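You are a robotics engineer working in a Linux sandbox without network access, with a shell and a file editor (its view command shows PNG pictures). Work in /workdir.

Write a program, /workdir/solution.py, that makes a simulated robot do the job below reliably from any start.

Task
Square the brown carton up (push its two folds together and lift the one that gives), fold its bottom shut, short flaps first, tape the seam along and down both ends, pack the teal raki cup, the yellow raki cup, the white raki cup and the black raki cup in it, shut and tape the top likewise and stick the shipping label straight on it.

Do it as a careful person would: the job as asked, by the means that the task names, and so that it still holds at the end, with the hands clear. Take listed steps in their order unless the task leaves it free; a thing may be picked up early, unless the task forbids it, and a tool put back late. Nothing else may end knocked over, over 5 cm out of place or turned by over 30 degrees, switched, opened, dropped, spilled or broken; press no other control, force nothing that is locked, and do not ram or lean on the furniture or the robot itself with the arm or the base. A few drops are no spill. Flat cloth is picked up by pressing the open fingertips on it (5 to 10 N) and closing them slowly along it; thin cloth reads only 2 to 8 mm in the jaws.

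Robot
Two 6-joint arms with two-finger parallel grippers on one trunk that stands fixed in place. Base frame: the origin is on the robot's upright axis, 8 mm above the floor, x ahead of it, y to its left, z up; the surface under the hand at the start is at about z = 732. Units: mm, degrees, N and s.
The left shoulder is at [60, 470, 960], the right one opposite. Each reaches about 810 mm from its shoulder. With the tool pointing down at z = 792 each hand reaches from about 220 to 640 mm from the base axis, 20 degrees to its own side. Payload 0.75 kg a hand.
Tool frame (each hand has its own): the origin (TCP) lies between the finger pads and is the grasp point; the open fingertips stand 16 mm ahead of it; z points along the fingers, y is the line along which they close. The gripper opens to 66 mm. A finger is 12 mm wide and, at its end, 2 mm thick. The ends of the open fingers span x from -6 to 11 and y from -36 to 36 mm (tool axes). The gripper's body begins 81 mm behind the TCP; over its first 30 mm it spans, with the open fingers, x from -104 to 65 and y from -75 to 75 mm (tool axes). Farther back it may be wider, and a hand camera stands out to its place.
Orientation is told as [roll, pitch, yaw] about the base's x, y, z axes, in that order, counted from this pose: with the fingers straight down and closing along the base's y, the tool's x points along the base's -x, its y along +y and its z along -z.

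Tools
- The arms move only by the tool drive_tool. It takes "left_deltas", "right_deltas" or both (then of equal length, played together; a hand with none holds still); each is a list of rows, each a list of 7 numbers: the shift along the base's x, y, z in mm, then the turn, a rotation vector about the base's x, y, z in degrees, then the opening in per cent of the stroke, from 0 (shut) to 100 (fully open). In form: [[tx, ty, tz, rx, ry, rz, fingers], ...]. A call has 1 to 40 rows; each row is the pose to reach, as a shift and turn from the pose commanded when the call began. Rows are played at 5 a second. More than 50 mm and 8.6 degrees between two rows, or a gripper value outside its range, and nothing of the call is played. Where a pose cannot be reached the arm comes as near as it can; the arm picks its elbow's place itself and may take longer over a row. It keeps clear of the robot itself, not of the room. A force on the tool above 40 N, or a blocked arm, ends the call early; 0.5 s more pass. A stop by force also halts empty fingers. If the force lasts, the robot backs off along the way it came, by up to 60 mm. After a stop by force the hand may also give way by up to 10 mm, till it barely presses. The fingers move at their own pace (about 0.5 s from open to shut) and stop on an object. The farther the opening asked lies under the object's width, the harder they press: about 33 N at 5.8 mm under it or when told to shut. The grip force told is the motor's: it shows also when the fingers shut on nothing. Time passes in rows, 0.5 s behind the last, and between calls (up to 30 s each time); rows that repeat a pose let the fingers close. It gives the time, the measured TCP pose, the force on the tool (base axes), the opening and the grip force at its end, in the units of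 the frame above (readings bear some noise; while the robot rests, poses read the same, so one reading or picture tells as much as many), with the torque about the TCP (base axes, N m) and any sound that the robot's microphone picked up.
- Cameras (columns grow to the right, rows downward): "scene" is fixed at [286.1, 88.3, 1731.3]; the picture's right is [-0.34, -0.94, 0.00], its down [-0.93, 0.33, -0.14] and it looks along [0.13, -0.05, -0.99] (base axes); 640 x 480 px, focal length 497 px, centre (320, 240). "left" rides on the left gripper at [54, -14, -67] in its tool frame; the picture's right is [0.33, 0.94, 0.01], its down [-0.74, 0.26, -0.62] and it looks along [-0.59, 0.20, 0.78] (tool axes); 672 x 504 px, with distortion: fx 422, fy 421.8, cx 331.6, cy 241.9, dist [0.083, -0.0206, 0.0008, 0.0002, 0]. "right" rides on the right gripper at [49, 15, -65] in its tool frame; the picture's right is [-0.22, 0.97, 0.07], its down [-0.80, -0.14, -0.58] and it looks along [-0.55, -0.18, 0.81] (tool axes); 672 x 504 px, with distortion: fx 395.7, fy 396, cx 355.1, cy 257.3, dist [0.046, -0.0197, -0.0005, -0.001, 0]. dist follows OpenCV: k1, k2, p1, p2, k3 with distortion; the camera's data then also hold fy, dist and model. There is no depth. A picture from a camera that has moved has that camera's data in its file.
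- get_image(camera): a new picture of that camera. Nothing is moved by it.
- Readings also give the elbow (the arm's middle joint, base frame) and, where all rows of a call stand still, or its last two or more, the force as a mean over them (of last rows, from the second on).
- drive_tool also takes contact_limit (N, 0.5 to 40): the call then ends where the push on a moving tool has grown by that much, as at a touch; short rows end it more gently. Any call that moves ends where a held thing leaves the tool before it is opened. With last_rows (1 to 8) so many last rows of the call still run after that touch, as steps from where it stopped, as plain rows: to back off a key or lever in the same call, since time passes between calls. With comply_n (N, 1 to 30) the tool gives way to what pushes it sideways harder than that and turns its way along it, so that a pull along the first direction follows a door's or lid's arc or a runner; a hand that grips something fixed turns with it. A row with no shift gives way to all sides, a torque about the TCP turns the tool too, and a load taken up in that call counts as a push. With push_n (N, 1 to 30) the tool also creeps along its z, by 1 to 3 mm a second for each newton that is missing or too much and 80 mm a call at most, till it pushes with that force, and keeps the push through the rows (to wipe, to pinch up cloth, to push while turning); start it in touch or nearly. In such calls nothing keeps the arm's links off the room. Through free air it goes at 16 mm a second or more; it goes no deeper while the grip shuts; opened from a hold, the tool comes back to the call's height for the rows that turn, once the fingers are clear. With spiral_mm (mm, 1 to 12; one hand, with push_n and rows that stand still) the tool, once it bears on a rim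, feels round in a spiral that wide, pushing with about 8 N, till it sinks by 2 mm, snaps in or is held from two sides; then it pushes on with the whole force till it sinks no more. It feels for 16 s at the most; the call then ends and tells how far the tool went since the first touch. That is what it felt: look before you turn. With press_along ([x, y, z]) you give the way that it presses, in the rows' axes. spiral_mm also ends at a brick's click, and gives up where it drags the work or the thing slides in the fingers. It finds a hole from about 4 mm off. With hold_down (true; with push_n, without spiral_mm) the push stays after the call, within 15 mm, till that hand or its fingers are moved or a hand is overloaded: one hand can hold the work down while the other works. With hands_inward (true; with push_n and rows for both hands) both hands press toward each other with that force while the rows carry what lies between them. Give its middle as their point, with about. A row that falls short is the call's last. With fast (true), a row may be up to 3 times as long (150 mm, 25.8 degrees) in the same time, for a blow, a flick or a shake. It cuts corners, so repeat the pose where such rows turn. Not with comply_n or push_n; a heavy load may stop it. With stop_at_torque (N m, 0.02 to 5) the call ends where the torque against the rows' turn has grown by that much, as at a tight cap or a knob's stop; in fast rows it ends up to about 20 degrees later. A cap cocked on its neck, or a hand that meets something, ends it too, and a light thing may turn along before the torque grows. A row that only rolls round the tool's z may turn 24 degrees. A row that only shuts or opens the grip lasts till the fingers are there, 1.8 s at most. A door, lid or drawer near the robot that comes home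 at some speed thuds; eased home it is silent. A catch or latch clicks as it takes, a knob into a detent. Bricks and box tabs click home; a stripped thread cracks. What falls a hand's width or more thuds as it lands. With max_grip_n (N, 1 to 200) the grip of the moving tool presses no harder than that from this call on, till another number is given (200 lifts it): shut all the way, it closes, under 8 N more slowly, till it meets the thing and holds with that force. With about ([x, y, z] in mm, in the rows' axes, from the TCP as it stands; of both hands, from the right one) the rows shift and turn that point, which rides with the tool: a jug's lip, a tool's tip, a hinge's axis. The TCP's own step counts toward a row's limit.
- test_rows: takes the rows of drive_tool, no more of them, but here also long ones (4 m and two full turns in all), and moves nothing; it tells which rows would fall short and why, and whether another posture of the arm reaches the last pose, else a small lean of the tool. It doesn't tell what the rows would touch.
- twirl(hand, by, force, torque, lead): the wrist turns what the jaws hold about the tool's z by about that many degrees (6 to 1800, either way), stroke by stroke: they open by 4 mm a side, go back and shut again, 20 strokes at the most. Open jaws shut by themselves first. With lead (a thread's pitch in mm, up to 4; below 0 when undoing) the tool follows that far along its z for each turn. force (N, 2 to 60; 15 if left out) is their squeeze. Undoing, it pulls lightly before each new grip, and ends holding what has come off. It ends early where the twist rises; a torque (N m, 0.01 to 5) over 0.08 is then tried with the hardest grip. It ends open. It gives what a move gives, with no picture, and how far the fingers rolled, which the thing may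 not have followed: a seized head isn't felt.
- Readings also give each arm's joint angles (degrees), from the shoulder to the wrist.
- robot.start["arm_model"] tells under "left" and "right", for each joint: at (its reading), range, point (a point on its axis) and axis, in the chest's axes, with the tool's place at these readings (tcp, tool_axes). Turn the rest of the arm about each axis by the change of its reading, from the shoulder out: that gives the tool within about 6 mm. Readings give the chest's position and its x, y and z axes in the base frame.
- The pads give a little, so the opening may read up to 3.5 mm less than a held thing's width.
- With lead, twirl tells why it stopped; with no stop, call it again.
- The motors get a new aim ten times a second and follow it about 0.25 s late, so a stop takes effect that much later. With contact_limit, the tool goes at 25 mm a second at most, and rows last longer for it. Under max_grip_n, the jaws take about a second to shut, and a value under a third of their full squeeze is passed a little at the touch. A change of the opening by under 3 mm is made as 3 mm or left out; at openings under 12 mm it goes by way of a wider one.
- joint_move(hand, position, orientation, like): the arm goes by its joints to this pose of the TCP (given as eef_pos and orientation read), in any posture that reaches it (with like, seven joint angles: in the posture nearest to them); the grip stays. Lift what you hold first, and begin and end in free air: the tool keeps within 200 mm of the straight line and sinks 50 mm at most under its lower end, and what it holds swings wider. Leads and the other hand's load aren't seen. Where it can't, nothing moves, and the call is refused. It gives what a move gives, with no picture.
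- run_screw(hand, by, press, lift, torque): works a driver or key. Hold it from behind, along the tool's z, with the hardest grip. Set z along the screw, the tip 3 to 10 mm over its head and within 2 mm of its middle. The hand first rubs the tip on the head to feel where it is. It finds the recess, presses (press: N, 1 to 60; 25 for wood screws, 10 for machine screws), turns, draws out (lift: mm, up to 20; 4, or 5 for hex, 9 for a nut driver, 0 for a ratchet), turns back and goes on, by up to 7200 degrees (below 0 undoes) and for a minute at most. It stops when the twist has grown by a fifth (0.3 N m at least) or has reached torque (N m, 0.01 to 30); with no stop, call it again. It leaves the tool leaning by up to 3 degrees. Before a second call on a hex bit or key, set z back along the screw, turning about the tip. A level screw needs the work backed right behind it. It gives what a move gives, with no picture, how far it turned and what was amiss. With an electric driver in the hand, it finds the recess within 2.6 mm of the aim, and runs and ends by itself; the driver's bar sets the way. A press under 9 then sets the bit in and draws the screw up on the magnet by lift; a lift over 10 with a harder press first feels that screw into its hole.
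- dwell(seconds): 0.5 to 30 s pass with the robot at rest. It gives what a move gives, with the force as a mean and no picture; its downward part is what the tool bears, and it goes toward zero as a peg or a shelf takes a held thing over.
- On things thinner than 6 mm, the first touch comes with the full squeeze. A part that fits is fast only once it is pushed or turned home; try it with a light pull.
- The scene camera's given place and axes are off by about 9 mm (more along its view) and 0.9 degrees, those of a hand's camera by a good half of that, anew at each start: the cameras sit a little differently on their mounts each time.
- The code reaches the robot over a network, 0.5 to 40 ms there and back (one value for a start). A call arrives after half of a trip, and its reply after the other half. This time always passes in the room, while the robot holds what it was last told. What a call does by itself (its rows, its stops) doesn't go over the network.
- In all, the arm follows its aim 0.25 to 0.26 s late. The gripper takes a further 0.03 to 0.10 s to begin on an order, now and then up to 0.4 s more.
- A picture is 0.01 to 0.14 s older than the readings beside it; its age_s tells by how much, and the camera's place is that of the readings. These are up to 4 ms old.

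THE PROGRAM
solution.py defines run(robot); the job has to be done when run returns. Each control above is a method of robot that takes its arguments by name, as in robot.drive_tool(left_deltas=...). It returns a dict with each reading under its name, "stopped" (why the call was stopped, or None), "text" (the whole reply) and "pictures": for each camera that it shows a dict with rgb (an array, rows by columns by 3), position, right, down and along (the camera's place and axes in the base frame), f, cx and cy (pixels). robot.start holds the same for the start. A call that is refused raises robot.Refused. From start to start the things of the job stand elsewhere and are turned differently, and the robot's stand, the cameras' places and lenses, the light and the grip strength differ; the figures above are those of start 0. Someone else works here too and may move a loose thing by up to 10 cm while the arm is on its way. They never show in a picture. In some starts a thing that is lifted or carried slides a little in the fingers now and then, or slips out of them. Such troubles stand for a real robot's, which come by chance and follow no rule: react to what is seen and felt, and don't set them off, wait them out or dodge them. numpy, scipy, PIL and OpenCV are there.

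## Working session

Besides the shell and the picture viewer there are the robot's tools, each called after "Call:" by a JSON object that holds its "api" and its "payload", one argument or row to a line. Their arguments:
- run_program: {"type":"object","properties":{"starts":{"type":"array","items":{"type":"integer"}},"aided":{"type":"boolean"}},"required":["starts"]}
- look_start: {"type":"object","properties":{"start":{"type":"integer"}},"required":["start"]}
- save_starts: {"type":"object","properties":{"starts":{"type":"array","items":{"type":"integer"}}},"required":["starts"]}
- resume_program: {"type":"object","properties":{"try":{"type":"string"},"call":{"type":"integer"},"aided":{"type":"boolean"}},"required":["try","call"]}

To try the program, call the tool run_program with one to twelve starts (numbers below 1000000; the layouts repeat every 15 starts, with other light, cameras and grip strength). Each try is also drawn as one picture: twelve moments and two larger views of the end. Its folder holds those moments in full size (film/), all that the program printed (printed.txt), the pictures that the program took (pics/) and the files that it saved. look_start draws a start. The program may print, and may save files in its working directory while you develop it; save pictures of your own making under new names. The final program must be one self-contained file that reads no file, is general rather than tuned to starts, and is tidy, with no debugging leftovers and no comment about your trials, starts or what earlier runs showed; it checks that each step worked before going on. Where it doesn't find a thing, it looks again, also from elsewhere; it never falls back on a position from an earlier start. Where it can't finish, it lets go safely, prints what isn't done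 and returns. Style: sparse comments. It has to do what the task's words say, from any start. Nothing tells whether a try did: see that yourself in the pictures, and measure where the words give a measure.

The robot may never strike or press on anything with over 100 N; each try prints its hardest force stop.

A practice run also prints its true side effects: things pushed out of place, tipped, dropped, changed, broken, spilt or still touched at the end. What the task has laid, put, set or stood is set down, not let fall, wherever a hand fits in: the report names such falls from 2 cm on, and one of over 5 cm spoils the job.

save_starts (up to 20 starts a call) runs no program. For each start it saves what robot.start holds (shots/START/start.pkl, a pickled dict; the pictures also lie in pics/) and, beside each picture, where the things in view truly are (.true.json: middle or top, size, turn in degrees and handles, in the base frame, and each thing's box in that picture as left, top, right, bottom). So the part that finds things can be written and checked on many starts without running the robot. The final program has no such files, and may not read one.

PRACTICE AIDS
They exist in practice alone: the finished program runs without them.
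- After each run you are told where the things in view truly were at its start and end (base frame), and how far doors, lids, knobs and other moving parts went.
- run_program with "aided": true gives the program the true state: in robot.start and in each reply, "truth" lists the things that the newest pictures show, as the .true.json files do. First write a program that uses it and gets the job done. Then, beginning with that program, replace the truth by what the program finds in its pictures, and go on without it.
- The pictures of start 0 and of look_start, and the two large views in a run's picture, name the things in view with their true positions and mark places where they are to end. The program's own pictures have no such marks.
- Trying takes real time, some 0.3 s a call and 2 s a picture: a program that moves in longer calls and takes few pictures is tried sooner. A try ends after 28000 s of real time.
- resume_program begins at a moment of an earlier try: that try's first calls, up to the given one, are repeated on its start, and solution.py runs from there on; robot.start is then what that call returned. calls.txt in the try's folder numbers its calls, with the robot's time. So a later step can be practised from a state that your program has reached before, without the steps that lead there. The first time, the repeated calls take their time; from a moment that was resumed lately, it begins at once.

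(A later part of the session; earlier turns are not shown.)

```bash
cd /workdir && cat src/10_geometry.py src/20_arm.py src/25_motion.py
```

```text
import itertools
from collections import namedtuple

import cv2
import numpy as np
from scipy import ndimage
from scipy.optimize import least_squares
from scipy.signal import fftconvolve
from scipy.sparse.csgraph import dijkstra
from scipy.spatial.transform import Rotation

X, Y, Z = np.eye(3)


class Failed(Exception):
    """A step of the job could not be done."""


# ---------------------------------------------------------------- geometry

def sin(degrees):
    return np.sin(np.radians(degrees))


def cos(degrees):
    return np.cos(np.radians(degrees))


def atan2(y, x):
    return np.degrees(np.arctan2(y, x))


def wrap(degrees, period=360):
    return (degrees + period / 2) % period - period / 2


def norm(v):
    return np.linalg.norm(v, axis=-1)


def unit(v):
    v = np.asarray(v, float)
    return v / np.maximum(norm(v), 1e-9)[..., None]


def vec(*values):
    return np.stack(np.broadcast_arrays(*values), -1).astype(float)


def grid(*axes):
    return vec(*np.meshgrid(*axes, indexing="ij"))


def shift(*v):
    v = np.asarray(v[0], float) if len(v) == 1 else vec(*v)
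    T = np.tile(np.eye(4), v.shape[:-1] + (1, 1))
    T[..., :3, 3] = v
    return T


def turn(axis, degrees):
    """A turn about coordinate axis 0, 1 or 2."""
    i, j = (axis + 1) % 3, (axis + 2) % 3
    T = np.tile(np.eye(4), np.shape(degrees) + (1, 1))
    T[..., i, i] = T[..., j, j] = cos(degrees)
    T[..., j, i] = sin(degrees)
    T[..., i, j] = -T[..., j, i]
    return T


def place(x, y, z, yaw):
    return shift(x, y, z) @ turn(2, yaw)


def inv(T):
    return np.linalg.inv(T)


def origin(T):
    return T[..., :3, 3].copy()


def along(T, directions):
    return np.asarray(directions, float) @ np.swapaxes(T[..., :3, :3], -1, -2)


def at(T, points):
    return along(T, points) + (origin(T) if np.ndim(points) == 1 else origin(T)[..., None, :])


def heading(T):
    return atan2(T[..., 1, 0], T[..., 0, 0])


def frame(point, z, x):
    """The pose at point with that z axis and its x axis as near to x as can be."""
    z = unit(z)
    x = unit(x - z * np.dot(x, z))
    T = shift(point)
    T[:3, :3] = np.c_[x, np.cross(z, x), z]
    return T


def difference(A, B):
    """The shift and the turn, in base axes, that take pose A to pose B."""
    turned = Rotation.from_matrix(B[:3, :3] @ A[:3, :3].T).as_rotvec(degrees=True)
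    return np.r_[origin(B) - origin(A), turned]


def nudged(T, delta):
    out = shift(origin(T) + delta[..., :3])
    out[..., :3, :3] = Rotation.from_rotvec(delta[..., 3:], degrees=True).as_matrix() @ T[..., :3, :3]
    return out


def distance(A, B):
    d = difference(A, B)
    return max(norm(d[:3]), 4 * norm(d[3:]))


def between(A, B, count):
    return nudged(A, np.linspace(0, 1, count + 1)[1:, None] * difference(A, B))


def box(pose, low, high):
    """A box as the pose of its middle and its half sizes."""
    return pose @ shift(np.add(low, high) / 2), np.subtract(high, low) / 2


def gap_to(boxes, points):
    gaps = np.full(points.shape[:-1], np.inf)
    for pose, half in boxes:
        beyond = np.abs(at(inv(pose), points)) - half
        gaps = np.minimum(gaps, norm(np.maximum(beyond, 0)) + np.minimum(beyond.max(-1), 0))
    return gaps


def hidden(boxes, points, eye):
    """Which of the points the boxes hide from the eye."""
    out = np.zeros(points.shape[:-1], bool)
    for pose, half in boxes:
        local = at(inv(pose), points)
        ray = at(inv(pose), eye) - local + 1e-9
        a, b = (-half - local) / ray, (half - local) / ray
        out |= np.minimum(a, b).max(-1).clip(0) < np.maximum(a, b).min(-1).clip(None, 1)
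    return out
# -------------------------------------------------------------------- arms

UPPER_ARM = vec(59.55, 0, 300)
FOREARM = 300.0
HAND = 199.8
STROKE = 66.0
TIP = vec(1.5, 0, 16)
LIMITS = np.array([[-175, 175], [-104, 70], [14, 178], [-175, 175], [-105, 126], [-175, 175]])
# The soft joints: degrees lost to friction, then per N m: more friction, own weight, load.
LAG = vec(0.26, 0.2, 0.25, 0.16, 0.15, 0.33)
RUB = vec(0.1, 0.078, 0.058, 0.1, 0.1, 0.1)
SAG = vec(0, 0.158, 0.155, 0.62, 0.3, 1.0)
GIVE = vec(1.1, 0.2, 0.22, 0.8, 0.45, 1.5)
# Shapes as balls (x, y, z, radius).
FINGER_SHAPE = np.array([[1.5, 2, 10, 6], [1.5, 4, -2, 9], [1.5, 7, -16, 13], [-10, 12, -38, 16], [13, 12, -38, 16]])
HAND_SHAPE = np.array([[x, y, -78, 18] for x in (-13, 15) for y in (-60, -30, 0, 30, 60)] + [
    [-50, 0, -125, 25], [-94, 0, -115, 32], [0, -15, -115, 35], [0, 15, -115, 35], [0, 0, -160, 40], [0, 0, -200, 45]])
FOREARM_SHAPE = np.array([[0, 0, z, 42] for z in range(0, 300, 50)])

Leg = namedtuple("Leg", "arm poses opening pushes")


def pointing(point, head, pitch, roll=0):
    """The hand with its fingertips at point; without roll, they stand side by side."""
    return shift(point) @ turn(2, head) @ turn(1, 90 + pitch) @ turn(2, roll) @ shift(-TIP)


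def camera_place(picture):
    return frame(picture["position"], picture["along"], np.array(picture["right"]))


class Arm:
    """One arm's kinematics. Joint angles are the motors', poses are the true ones."""

    def __init__(self, name, start):
        self.name = name
        self.sign = -1 if name == "left" else 1
        self.shoulder = np.add(start["chest position"], start["arm_model"][name]["point"][1])
        self.offsets = np.zeros(6)
        self.base_error = np.zeros(3)
        self.camera_error = np.zeros(6)
        self.white = vec(200, 200, 200)
        self.load = None
        self.held_shape = np.zeros((0, 4))
        self.read(start)
        self.mount = inv(self.told) @ camera_place(start["pictures"][name])
        self.opening = self.width
        self.halt()

    def read(self, reply):
        name = self.name
        self.told = shift(reply[name + "_eef_pos"])
        turned = Rotation.from_euler("xyz", reply[name + "_orientation"], degrees=True)
        self.told[:3, :3] = turned.as_matrix() @ np.diag([-1, 1, -1])
        angles = np.delete(reply[name + "_joint angles"], 2)
        self.q = self.solve(self.told, np.sign(angles[4])) if abs(angles[4]) > 3 else angles
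        self.width = reply[name + "_width"]
        self.force = np.array(reply[name + "_ft_force"])

    def halt(self):
        """The arm is now told to stay about where it is."""
        self.goal, self.sense, self.push = self.q, np.zeros(6), np.zeros(6)
        self.aim = self.command(self.q, self.sense, self.push)
        self.anchored = False

    def links(self, q):
        upper = shift(self.shoulder) @ turn(2, self.sign * q[..., 0]) @ turn(1, q[..., 1])
        fore = upper @ shift(UPPER_ARM) @ turn(1, q[..., 2])
        wrist = fore @ shift(0, 0, FOREARM) @ turn(2, self.sign * q[..., 3])
        tool = wrist @ turn(1, q[..., 4]) @ turn(2, self.sign * q[..., 5]) @ shift(0, 0, HAND)
        return upper, fore, wrist, tool

    def solve(self, T, bent):
        """The ideal arm's joint angles for a pose, with the wrist bent one way (1) or the other (-1)."""
        w = at(T, [0, 0, -HAND]) - self.shoulder
        a, b = norm(UPPER_ARM), FOREARM
        d = np.clip(norm(w), 50, a + b - 1e-3)
        waist, lean = atan2(w[..., 1], w[..., 0]), atan2(norm(w[..., :2]), w[..., 2])
        upper = lean - np.degrees(np.arccos((a * a + d * d - b * b) / (2 * a * d))) - atan2(*UPPER_ARM[::2])
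        fore = lean + np.degrees(np.arccos((b * b + d * d - a * a) / (2 * b * d)))
        M = turn(1, -fore) @ turn(2, -waist) @ T
        roll, twist = atan2(bent * M[..., 1, 2], bent * M[..., 0, 2]), atan2(bent * M[..., 2, 1], -bent * M[..., 2, 0])
        bend = bent * atan2(norm(M[..., :2, 2]), M[..., 2, 2])
        return vec(self.sign * waist, upper, fore - upper, self.sign * roll, bend, self.sign * twist)

    def fk(self, q):
        return shift(self.base_error) @ self.links(q + self.offsets)[3]

    def camera(self, q, mount):
        return self.fk(q) @ nudged(mount, self.camera_error)

    def ik(self, T, bent=None):
        bent = bent or np.sign(self.goal[4] + self.offsets[4])
        return self.solve(shift(-self.base_error) @ T, bent) - self.offsets

    @staticmethod
    def margin(q):
        """Degrees left to the nearest joint stop, to the stretched elbow or to the straight wrist."""
        return np.minimum(np.minimum(q - LIMITS[:, 0], LIMITS[:, 1] - q).min(-1), np.abs(q[..., 4]) - 5)

    def shape(self, q, opening):
        """The middles and radii of balls that make up the forearm, the hand and what it holds."""
        _, fore, _, tool = self.links(q + self.offsets)
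        finger = FINGER_SHAPE + [0, opening / 2, 0, 0]
        hand = np.vstack([finger, finger * [1, -1, 1, 1], [54, 14 * self.sign, -75, 20], HAND_SHAPE, self.held_shape])
        middles = np.concatenate([at(tool, hand[:, :3]), at(fore, FOREARM_SHAPE[:, :3])], -2)
        return middles + self.base_error, np.r_[hand[:, 3], FOREARM_SHAPE[:, 3]]

    def command(self, q, sense, push):
        """The pose to ask for so that the joints come to q and the tool exerts push (N, N mm)."""
        upper, fore, wrist, tool = self.links(q)
        s = self.sign
        axes = np.array([s * Z, upper[:3, 1], upper[:3, 1], s * fore[:3, 2], wrist[:3, 1], s * tool[:3, 2]])
        pivots = np.array([origin(T) for T in (upper, upper, fore, wrist, wrist, wrist)])

        def torque(point, force, last=5):
            return (np.cross(point - pivots, force) * axes).sum(1) * (np.arange(6) <= last) / 1000

        weight = (torque(at(upper, [21, 0, 228]), -7.8 * Z, 1) + torque(at(fore, [0, 0, 187]), -7.2 * Z, 2)
                  + torque(at(tool, [-10, 0, -95]), -7.8 * Z))
        load = torque(origin(tool), push[:3]) + axes @ push[3:] / 1000
        if self.load:
            load += torque(at(tool, self.load[1]), self.load[0] * Z)
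        return self.links(q - SAG * weight + GIVE * load + (LAG + RUB * np.abs(load - weight)) * sense)[3]

    def strength(self, direction):
        """The hardest push that way which the arm does not take for being blocked."""
        slack, taut = [origin(self.command(self.goal, self.sense, np.r_[f * direction, 0, 0, 0])) for f in (0, 10)]
        return 10 * 57 / norm(taut - slack)

    def to(self, poses, opening=None, push=(0, 0, 0)):
        """A leg for Motion.move through the poses, with the fingers the way round that they are now."""
        poses = np.reshape(poses, (-1, 4, 4))
        if poses[0, :3, 0] @ self.target[:3, 0] < 0:
            poses = poses @ turn(2, 180)
        pushes = np.zeros((len(poses), 6))
        pushes[:, :np.shape(push)[-1]] = push
        return Leg(self, poses, self.opening if opening is None else opening, pushes)

    @property
    def pose(self):
        return self.fk(self.q)

    @property
    def target(self):
        return self.fk(self.goal)
# ------------------------------------------------------------------ motion

def shape_gap(a, b):
    return (norm(a[0][..., :, None, :] - b[0][..., None, :, :]) - a[1][:, None] - b[1]).min((-1, -2))


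def route(start, end, detours, weights, clearance, wanted):
    """The shortest way by some of the detours that keeps the wanted clearance, but near its ends."""
    nodes = np.vstack([start, end, detours])
    first, last = clearance(nodes[:2]) - 2

    def free(q):
        near_ends = np.minimum(first + 0.1 * norm((q - start) * weights), last + 0.1 * norm((q - end) * weights))
        return clearance(q) >= np.minimum(wanted, near_ends)

    nodes = nodes[free(nodes) | (np.arange(len(nodes)) < 2)]
    lengths = norm((nodes[:, None] - nodes) * weights) + 10
    checked = set()
    for _ in range(1500):
        before = dijkstra(lengths, indices=1, return_predecessors=True)[1]
        if before[0] < 0:
            break
        way = [0]
        while way[-1] != 1:
            way.append(before[way[-1]])
        for a, b in set(zip(way, way[1:])) - checked:
            if not free(np.linspace(nodes[a], nodes[b], int(lengths[a, b] / 12) + 3)[1:-1]).all():
                lengths[a, b] = lengths[b, a] = 0
                break
            checked.add((a, b))
        else:
            return nodes[way]
    return None


class Motion:
    """Moves the arms through a room that is known as named lists of boxes."""

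    def __init__(self, robot):
        self.robot = robot
        self.left, self.right = self.arms = [Arm(name, robot.start) for name in ("left", "right")]
        self.room = {"trunk": [box(np.eye(4), [-400, -650, 780], [200, 650, 840]),
                               box(np.eye(4), [-400, -650, 600], [110, 650, 780])]}
        self.heard = ""
        self.random = np.random.default_rng(0)

    def take(self, reply):
        self.heard += " ".join(line for line in reply["text"].split("\n") if line.startswith("heard"))
        for arm in self.arms:
            arm.read(reply)
        return reply

    def other(self, arm):
        return self.right if arm is self.left else self.left

    def obstacles(self, ignore=()):
        return [b for name, boxes in self.room.items() if name not in ignore for b in boxes]

    def clearance(self, arm, q, opening, ignore=()):
        shape, other = arm.shape(q, opening), self.other(arm)
        gap = (gap_to(self.obstacles(ignore), shape[0]) - shape[1]).min(-1)
        return gap if "arm" in ignore else np.minimum(gap, shape_gap(shape, other.shape(other.goal, other.opening)))

    def rate(self, arm, poses, opening, ignore=(), rolls=(0, 180)):
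        """How easily the hand passes through the poses (below 0: not), and its joint angles at the first."""
        poses = np.reshape(poses, (-1, 4, 4))
        dense = np.concatenate([poses[:1]] + [between(A, B, int(distance(A, B) / 15) + 1)
                                              for A, B in zip(poses, poses[1:])])
        rated = []
        for roll, bent in itertools.product(rolls, (1, -1)):
            q = arm.ik(dense @ turn(2, roll), bent)
            ease = min(arm.margin(q).min(), 45 - np.abs(np.diff(q, axis=0)).max(initial=0), 15)
            if ease > 0:
                ease = min(ease, self.clearance(arm, q, opening, ignore).min())
            rated.append((ease - roll / 60 - 0.01 * np.abs(q[0] - arm.goal).max(), ease, q[0]))
        return max(rated, key=lambda r: r[0])[1:]

    def choose(self, arm, options, opening, ignore=(), rolls=(0, 180)):
        """Of {key: poses}, the easiest one's key and first joint angles; earlier ones and near ones go first."""
        rated = []
        for rank, (key, poses) in enumerate(options.items()):
            ease, q = self.rate(arm, poses, opening, ignore, rolls)
            if ease > 0:
                rated.append((ease - 4 * rank / len(options) - 0.01 * np.abs(q - arm.goal).max(), key, q))
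        if not rated:
            raise Failed(f"the {arm.name} hand has no room to work")
        return max(rated, key=lambda r: r[0])[1:]

    def play(self, paths, **options):
        """Plays rows of (joint angles, opening, push) on one arm or on both."""
        self.heard = ""
        state = {arm: (arm.aim, arm.goal, arm.sense, arm.opening, arm.push) for arm in paths}
        rows = []
        for k in range(max(len(path) for path in paths.values())):
            before, state = state, {}
            for arm, path in paths.items():
                q, opening, push = path[min(k, len(path) - 1)]
                sense = np.clip(before[arm][2] + (q - before[arm][1]) / 0.08, -1, 1)
                state[arm] = (arm.command(q, sense, push), q, sense, opening, push)
            parts = int(max(distance(before[arm][0], state[arm][0]) for arm in paths) / 33) + 1
            aims = {arm: between(before[arm][0], state[arm][0], parts) for arm in paths}
            rows += [{arm: (aims[arm][i],) + state[arm][1:] for arm in paths} for i in range(parts)]
        for first in range(0, len(rows), 40):
            batch = rows[first:first + 40]
            deltas = {arm.name + "_deltas": [
                np.r_[difference(arm.aim, row[arm][0]), np.clip(row[arm][3] / STROKE * 100, 0, 100)].tolist()
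                for row in batch] for arm in paths}
            reply = self.take(self.robot.drive_tool(**deltas, **options))
            for arm in paths:
                arm.aim, arm.goal, arm.sense, arm.opening, arm.push = batch[-1][arm]
            short = [arm for arm in paths if arm.name + " hand out of reach" in reply["text"]]
            for arm in short:
                arm.anchored = False
            if reply["stopped"] or any(distance(arm.pose, arm.target) > 20 for arm in short):
                for arm in paths:
                    arm.halt()
                raise Failed(reply["stopped"] or "a hand fell short")

    def move(self, *legs, step=25, **options):
        """Moves the hands along their legs together, by up to step mm a row."""
        paths = {leg.arm: [] for leg in legs}
        here = {leg.arm: leg.arm.target for leg in legs}
        for k in range(len(legs[0].poses)):
            count = int(max(distance(here[leg.arm], leg.poses[k]) for leg in legs) / step) + 1
            for arm, poses, opening, pushes in legs:
                angles = arm.ik(between(here[arm], poses[k], count))
                if arm.margin(angles).min() < min(-2, arm.margin(arm.goal) - 1):
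                    raise Failed(f"the {arm.name} hand cannot reach {origin(poses[k]).round()}")
                paths[arm] += [(q, opening, pushes[k]) for q in angles]
                here[arm] = poses[k]
        self.play(paths, **options)

    def grip(self, arms, opening, **options):
        self.play({arm: [(arm.goal, opening, arm.push)] * 3 for arm in arms}, **options)

    def way(self, arm, end, opening, ignore):
        """Joint angles that lead clear of everything from where the arm is to end."""
        detours = [arm.ik(shift(0, 0, up) @ arm.fk(q) @ shift(0, 0, -back), np.sign(q[4]))
                   for q in (arm.goal, end) for up in (0, 40, 100, 180) for back in (0, 40, 100)]
        mixed = arm.goal + (end - arm.goal) * self.random.uniform(0, 1, (150, 6))
        mixed += self.random.normal([-5, -15, -5, 0, 0, 0], [15, 15, 15, 15, 20, 15], mixed.shape)
        detours = np.vstack([detours, mixed])
        for wanted in (30, 15, 5):
            found = route(arm.goal, end, detours[arm.margin(detours) > 2], vec(9, 9, 7, 3, 4, 2),
                          lambda q: self.clearance(arm, q, max(opening, arm.width), ignore), wanted)
            if found is not None:
                return found
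        raise Failed(f"the {arm.name} hand finds no free way")

    def go(self, arm, end, opening=None, ignore=(), step=7):
        """Takes the arm to these joint angles by a free way."""
        opening = arm.opening if opening is None else opening
        nodes = self.way(arm, end, opening, ignore)
        angles = []
        for a, b in zip(nodes, nodes[1:]):
            share = np.linspace(0, 1, int(np.abs(b - a).max() / step) + 2)[1:]
            q = a + share[:, None] * (b - a)
            if a[4] * b[4] < 0:
                # A straight wrist cannot tell roll from twist, so both rest while it passes through.
                q = np.linspace(a, b, 2 * len(q) + 1)[1:]
                moving = np.cumsum(np.r_[np.abs(q[:-1, 4]) > 10, True])
                q[:, 3::2] = a[3::2] + np.outer(moving / moving[-1], (b - a)[3::2])
                q = q[np.abs(q[:, 4]) > 2]
            angles += list(q)
        self.play({arm: [(q, opening, np.zeros(6)) for q in angles]})
        if not arm.anchored or np.abs(arm.q - end).max() > 8:
            self.anchor(arm)

    def reach(self, arm, options, opening, touching=(), rolls=(0, 180), step=7):
        """Goes to where a list of poses begins, or the easiest of {key: poses}, ready to follow it."""
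        key, q = self.choose(arm, options if isinstance(options, dict) else {0: options}, opening, touching, rolls)
        self.go(arm, q, opening, step=step)
        return key

    def anchor(self, arm):
        """Rows count from the commanded pose, so make that a known one."""
        aim = arm.command(arm.goal, arm.sense, arm.push)
        angles = Rotation.from_matrix(aim[:3, :3] @ np.diag([-1, 1, -1])).as_euler("xyz", degrees=True)
        try:
            self.take(self.robot.joint_move(hand=arm.name, position=origin(aim).tolist(),
                                            orientation=angles.tolist(), like=np.insert(arm.goal, 2, 0).tolist()))
            arm.aim, arm.anchored = aim, True
        except self.robot.Refused:
            arm.aim = arm.command(arm.q, arm.sense, arm.push)
        if np.abs(arm.q - arm.goal).max() > 20:
            arm.halt()
            raise Failed(f"the {arm.name} arm did not get to its place")

    def face(self, arm, target, offset, opening=STROKE):
        """Turns the hand's camera on the target from about that offset."""
        stray = np.vstack([np.zeros(3), self.random.normal(0, 25, (20, 3)), self.random.normal(0, 70, (60, 3))])
        cameras = np.array([frame(target + eye, -eye, vec(0.3, 0.2, 1)) for eye in offset + stray])
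        poses = cameras[:, None] @ turn(2, np.arange(0, 360, 20)) @ turn(0, -10) @ inv(arm.mount)
        q = np.array([arm.ik(poses, bent) for bent in (1, -1)])
        cost = (norm((q - arm.goal) * [1, 1, 1, 0.5, 0.5, 0.4]) * 0.3 + norm(stray)[:, None])[arm.margin(q) > 6]
        q = q[arm.margin(q) > 6]
        free = self.clearance(arm, q, opening) > 20
        if not free.any():
            raise Failed(f"the {arm.name} hand cannot look at {np.round(target)}")
        self.go(arm, q[free][cost[free].argmin()], opening)

    def settle(self, arm):
        for _ in range(4):
            before = arm.told
            self.take(self.robot.dwell(seconds=0.5))
            if distance(before, arm.told) < 0.6:
                return

    def picture(self, arm):
        self.settle(arm)
        return View(self.robot.get_image(camera=arm.name)["pictures"][arm.name], arm, self.other(arm))

    def look(self, arm, target, offset, opening=STROKE):
        self.face(arm, target, offset, opening)
        return self.picture(arm)
```

```bash
cd /workdir && cat src/40_carton.py src/60_holds.py src/70_bench.py
```

```text
# ------------------------------------------------------------------ carton

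LENGTH, WIDTH, CARD, FLAP = 190.0, 140.0, 3.5, 70.8
SHUT_HEIGHT, OPEN_HEIGHT = 47.5, 116.4
FRONT, RIGHT, BACK, LEFT = SIDES = range(4)
CREASES = (45.7, 41.7, 45.7, 41.7)


class Carton:
    """Its frame lies in the middle: x toward the right wall, y toward the back wall, z toward the mouth.

    The mouth is the end that is worked on. The folds are its four flaps' angles; the other end is open or sealed.
    """

    def __init__(self, pose, shear, folds=(0, 0, 0, 0), sealed=False):
        self.pose, self.shear, self.folds, self.sealed = pose, shear, np.array(folds, float), sealed

    @staticmethod
    def lying(base, shear):
        """The carton with the middle of its front wall on base and the mouth toward that frame's -y."""
        return Carton(base @ shift(WIDTH / 2 * cos(shear), 0, CARD + WIDTH / 2 * sin(shear)) @ turn(0, 90), shear)

    @property
    def base(self):
        return self.wall(FRONT) @ turn(0, 180) @ shift(0, 0, -CARD / 2)

    @property
    def foot(self):
        return SHUT_HEIGHT if self.sealed else OPEN_HEIGHT

    def but(self, **changes):
        return Carton(**{**vars(self), **changes})

    def wall(self, side):
        """The frame in the middle of a wall's card: z outward, y toward the mouth."""
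        if side % 2:
            middle = place(LENGTH / 2, 0, 0, self.shear)
        else:
            middle = shift(-WIDTH / 2 * vec(cos(self.shear), sin(self.shear), 0))
        return self.pose @ turn(2, side // 2 * 180) @ middle @ turn(0, 90) @ shift(0, 0, CARD / 2)

    def flap(self, side, fold=None, end=1):
        """The frame in the middle of a flap's crease: z outward, y toward its free edge."""
        fold = self.folds[..., side] if fold is None else fold
        return self.wall(side) @ turn(2, 90 - 90 * end) @ shift(0, CREASES[side], 0) @ turn(0, -fold)

    def panels(self):
        boxes = []
        for side in SIDES:
            half = vec((WIDTH if side % 2 else LENGTH) / 2, CREASES[side], CARD / 2)
            boxes.append((self.wall(side), half))
            for hinge in (self.flap(side), self.flap(side, 90 * self.sealed, -1)):
                boxes.append((hinge @ shift(0, FLAP / 2, 0), vec(half[0] - 2.9, FLAP / 2, CARD / 2)))
        return boxes
# ------------------------------------------------- how the hands take hold

GUN_HOLDS = {pitch: shift(0, 0, vec(110, 0)) @ frame([49, 0, 0], [cos(pitch), 0, -sin(pitch)], X)
             for pitch in (57, 49, 66, 75, 85)}
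GUN_DROOPED = frame([46, 0, -2], [cos(36), 0, -sin(36)], X)
GUN_SHAPE = np.array([[x, 0, 0, 18] for x in range(-50, 70, 25)] + [[205, -15, 0, 27], [234, -33, 0, 20]]
                     + [[130 + 30 * cos(a), 26 + 30 * sin(a), 0, 33] for a in range(0, 360, 60)])

# The roller's way: along the seam, above the top, the gun's lean, its push along and up.
TAPE_UP = np.array([[-110, -15, -31, 3, 3], [-110, 8, -28, 3, 3], [-107, 25, -24, 2, 2], [-85, 25, -22, 3, 1],
                    [-85, 12, -20, 1, -3], [-85, 12, -20, 0, -12]])
TAPE_ON = np.array([[-70, 12, -5, 3, -8], [-30, 12, 10, 3, -8], [0, 12, 20, 3, -8], [50, 12, 30, 3, -8],
                    [92, 12, 45, 3, -8], [108, 14, 58, 3, 0], [117, 0, 66, 1, -3], [110, -12, 66, -4, -3],
                    [110, -30, 66, -4, -3], [110, -48, 66, -4, -3]])


def poke(base, u, w, side, lean, opening, tilt=0):
    """A hand leaning in from one side (1: right), its lower fingertip u along and w above the base."""
    return base @ shift(u, 0, w) @ turn(0, tilt) @ pointing([0, 0, 0], 90 + 90 * side, 90 - lean, 90 * side) \
        @ shift(0, opening / 2, 0)


def left_fold(base, gap=0, up=0):
    return poke(base, -LENGTH / 2 - 1.5 - gap, up, -1, 45, 0)


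def right_fold(base, shear, lean=20, tilt=0, gap=0, up=0):
    return poke(base, LENGTH / 2 + WIDTH * cos(shear) + gap, CARD + WIDTH * sin(shear) + up, 1, lean, STROKE, tilt)


def lip_pinch(carton, slant, fold=0, pitch=0, back=0):
    """The fingers on both faces of the open back flap, in its middle."""
    hand = frame([0, 0, 0], [-sin(slant), -cos(slant), 0], X) @ shift(0, 0, -back)
    return carton.flap(BACK, fold) @ shift(0, 56, 0) @ turn(0, pitch) @ hand


def dab(arm, points):
    """The fingertips on the points, as steeply as the arm can reach them."""
    out = (points - arm.shoulder)[..., :2]
    return pointing(points, atan2(out[..., 1], out[..., 0]), np.interp(norm(out), [590, 650, 700, 750], [78, 63, 51, 37]))


def tipping(start, end, angles, foot, lift):
    """Poses of a carton that goes from one spot to another as it tips (0: mouth up, 90: lying, 180: mouth down)."""
    spots = np.concatenate([[start], between(start, end, len(angles) - 1)])
    heights = np.maximum(foot * cos(angles), -OPEN_HEIGHT * cos(angles)) + (WIDTH / 2 + CARD) * sin(angles)
    return spots @ shift(0, 0, heights + lift) @ turn(0, angles)


def short_push(carton, side, fold, radius=55, lean=None, gap=0):
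    """Both fingertips on the outside of a short flap."""
    lean = np.interp(fold, [0, 90], [55, 35]) if lean is None else lean
    out = carton.wall(side)[:3, 2]
    return frame(at(carton.flap(side, fold), [0, radius, 4 + gap]), -out * sin(lean) - Z * cos(lean), out) @ shift(-TIP)


def short_span(carton, fold, gap=0):
    """From above, with one fingertip on each short flap."""
    x, y = carton.pose[:3, 0], carton.pose[:3, 1]
    return frame(at(carton.flap(LEFT, fold), [0, 62.5, 2 + gap]) + 34 * x - 5 * y, -Z, y) @ shift(-TIP)


def long_pinch(carton, side, fold, slant, back=0):
    """The fingers on both faces of a long flap, near its corner."""
    return carton.flap(side, fold) @ frame([77, 52, 0], [-sin(slant), -cos(slant), 0], -Y) @ shift(0, 0, -back)


def clasp(carton, side, around, slant, gap=0):
    """Both fingertips on the outside of a short wall."""
    return carton.wall(side) @ pointing([0, 0, CARD / 2 + gap + 6 * sin(slant)], around, 90 - slant)


def seam_of(carton):
    """The frame in the middle of the shut mouth, its x toward the left wall."""
    return carton.pose @ place(0, 0, SHUT_HEIGHT, 180)


def press(seam, s, aside, h, askew, pitch):
    return seam @ pointing([s, aside, h + 6 * cos(pitch)], askew, pitch)


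def gun_on(seam, s, h, lean):
    return seam @ shift(s, 0, h) @ turn(1, lean) @ frame([0, 0, 0], Y, -Z) @ shift(-ROLLER)


def cup_pinch(side, tilt):
    """The fingers on both sides of a cup's wall, toward the cup's y (side 1) or -y."""
    return shift(0, 19.5 * side, CUP_HEIGHT - 1) @ turn(1, 180 - tilt) @ shift(-TIP[0], 0, 0)


def cup_berth(carton, u, w):
    """A cup's way down to its quarter of the carton, leaning so that the gripper misses the flaps."""
    spot = carton.pose @ place(34 * u, 30 * w, 6 - SHUT_HEIGHT, 90 * w)
    return spot @ shift(0, 0, vec(180, 110, 25, 3)) @ turn(0, -6 * u * w) @ turn(1, vec(6, 3, 0, 0))
# -------------------------------------------------------- what stands where

CUPS = ("teal", "yellow", "white", "black")
MAP_CELL = 4
MAP = level(0, half=(270, 680), cell=MAP_CELL)
# A point of the table and where to look at it from.
TABLE_LOOKS = {
    "left": [(450, 560, -60, -30, 310), (450, 390, -60, 40, 300), (440, 200, -80, 130, 300), (440, 60, 60, 160, 260)],
    "right": [(400, -420, -40, -20, 310), (440, -270, -60, -80, 300), (330, -120, 0, -120, 290),
              (520, -120, -130, -140, 280), (440, 100, -40, -170, 290)]}


class Bench(Motion):
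    """Knows where the things on the table are, and keeps that up by looking."""

    def __init__(self, robot):
        super().__init__(robot)
        self.table = 742.0
        self.carton = self.bare = None
        self.things = {}

    def put(self, name, pose):
        self.things[name] = pose
        self.room[name] = [box(pose, *b) for b in {"gun": GUN_BOXES, "label": FEEDER_BOXES}.get(name, CUP_BOXES)]

    def put_carton(self, carton):
        self.carton, self.room["carton"] = carton, carton.panels()

    def put_table(self, top, leaflet, half_width):
        self.room["table"] = [box(np.eye(4), [100, -1900, 600], [1200, 1900, top])]
        self.room["leaflet"] = [box(leaflet @ turn(1, -LEAFLET_SLOPE), [0, -half_width, -200], [400, half_width, 0])]

    def rest(self, *arms):
        for arm in arms or self.arms:
            self.go(arm, REST, STROKE)

    def scan(self, arms):
        views = []
        for arm in arms:
            views += [self.look(arm, vec(x, y, self.table), vec(*eye)) for x, y, *eye in TABLE_LOOKS[arm.name]]
            self.rest(arm)
        return views

    def survey(self):
        self.put_table(845, shift(530, 290, 700), 620)
        for arm in self.arms:
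            self.anchor(arm)
        self.rest()
        views, slanted = self.scan(self.arms), []
        for arm in self.arms:
            for q in SURVEY[arm.name]:
                self.go(arm, vec(*q))
                slanted.append(self.picture(arm))
            self.rest(arm)
        leaflet = find_leaflet(calibrate(self.arms, views + slanted))
        self.put_table(self.table, leaflet, 300)
        base, fit = find_flat_carton(views, self.backdrop(), self.table, 6)
        if fit < 0.85:
            raise Failed("the flat carton is not to be seen")
        self.table = base[2, 3] + 1
        self.put_table(self.table, leaflet, 300)
        self.put_carton(Carton.lying(shift(Z) @ base, FLAT))
        for name in ("gun", "label") + CUPS:
            if not self.spot(name, views + slanted, level(self.table)):
                self.seek(name, self.right)
        points = MAP + self.table * Z
        known = gap_to(self.obstacles(("table", "leaflet", "trunk", "label")), points + 5 * Z) < 25
        self.bare = ndimage.binary_closing(bare_table(views + slanted, points) | known, iterations=4)

    def backdrop(self):
        """What may show brown without being the carton: the leaflet and the floor before the table."""
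        return self.room["leaflet"] + [box(np.eye(4), [-900, -2000, 700], [230, 2000, self.table - 10])]

    def spot(self, name, views, points):
        """Notes the thing's place if the views show it at one of the points of the table."""
        if name == "gun":
            pose, fit = find_gun(views, points)
        elif name == "label":
            pose, fit = find_label(views, points + LABEL_LIES * Z)
        else:
            pose, fit = find_cup(views, points, name, self.room["gun"] + self.room["label"] + self.room["leaflet"])
        self.robot.log('spot', name, len(views), fmt(pose), round(fit, 2), off(self, name, pose))  # DEV
        if fit > 0.2:
            self.put(name, pose)
        return fit > 0.2

    def around(self, name):
        return level(self.table, origin(self.things[name])[:2], (300, 300) if name == "gun" else (170, 170))

    def seek(self, name, arm):
        """Looks for a thing from above its last place, then all over the table."""
        if name in self.things:
            middle = np.mean(corners(self.room[name]), (0, 1))
            views = [self.look(arm, middle, vec(x, -80 * arm.sign, 270)) for x in (-100, 20)]
            if self.spot(name, views, self.around(name)):
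                return
        self.rest()
        if not self.spot(name, self.scan(self.arms), level(self.table)):
            raise Failed(f"the {name} is not to be seen")

    def approach(self, name, arm, holds, opening, rolls=(0,)):
        """Brings the hand before a thing, ready for one of the holds {key: poses in the thing's frame}."""
        for _ in range(5):
            thing = self.things[name]
            key = self.reach(arm, {k: thing @ poses for k, poses in holds.items()}, opening, (name,), rolls)
            if not self.spot(name, [self.picture(arm)], self.around(name)):
                self.seek(name, arm)
            elif distance(thing, self.things[name]) < 15:
                return key
        raise Failed(f"the {name} does not stay in its place")

    def see_carton(self, guesses, shear=0, folds=0, arms=None):
        """Finds the carton anew, near one of the guesses; its shear and folds may differ by about that much."""
        carton = guesses[0]
        for wander in (0, 120, 240):
            middle = origin(carton.pose)
            views = [self.look(arm, middle, vec(x, -y * arm.sign, z)) for arm in arms or self.arms
                     for x, y, z in ((-90, 150, 390), (0, 330, 280))]
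            carton, fit = fit_carton(views, self.backdrop(), guesses, (15, 15, 0, 6, shear, folds), wander)
            self.robot.log('carton', fmt(carton.pose), round(carton.shear), carton.folds.round(), round(fit, 2), coff(self, carton))  # DEV
            if fit > 0.85:
                self.put_carton(carton)
                return views
        raise Failed("the carton does not look as it should")

    def close_in(self, plan, arms, **doubts):
        """Brings the hands before the carton as plan does, and sees that it is still there."""
        for _ in range(3):
            carton = self.carton
            chosen = plan(carton)
            fit = agreement([self.picture(arm) for arm in arms], self.backdrop(), carton)
            self.robot.log('close in', round(fit, 2))  # DEV
            if fit > 0.8:
                return chosen
            self.see_carton([carton], arms=arms, **doubts)
            if distance(carton.pose, self.carton.pose) < 8:
                return plan(self.carton)
        raise Failed("the carton does not stay in its place")

    def spare(self, points, busy, ignore):
        """How far points of the table are from its edge, from things on it and from the busy boxes."""
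        cells = (points[..., :2] - MAP[0, 0, :2]) / MAP_CELL
        bare = ndimage.map_coordinates(ndimage.distance_transform_edt(self.bare), np.moveaxis(cells, -1, 0), order=1)
        return np.minimum(MAP_CELL * bare, gap_to(self.obstacles(("table", "trunk") + ignore) + busy, points))
```

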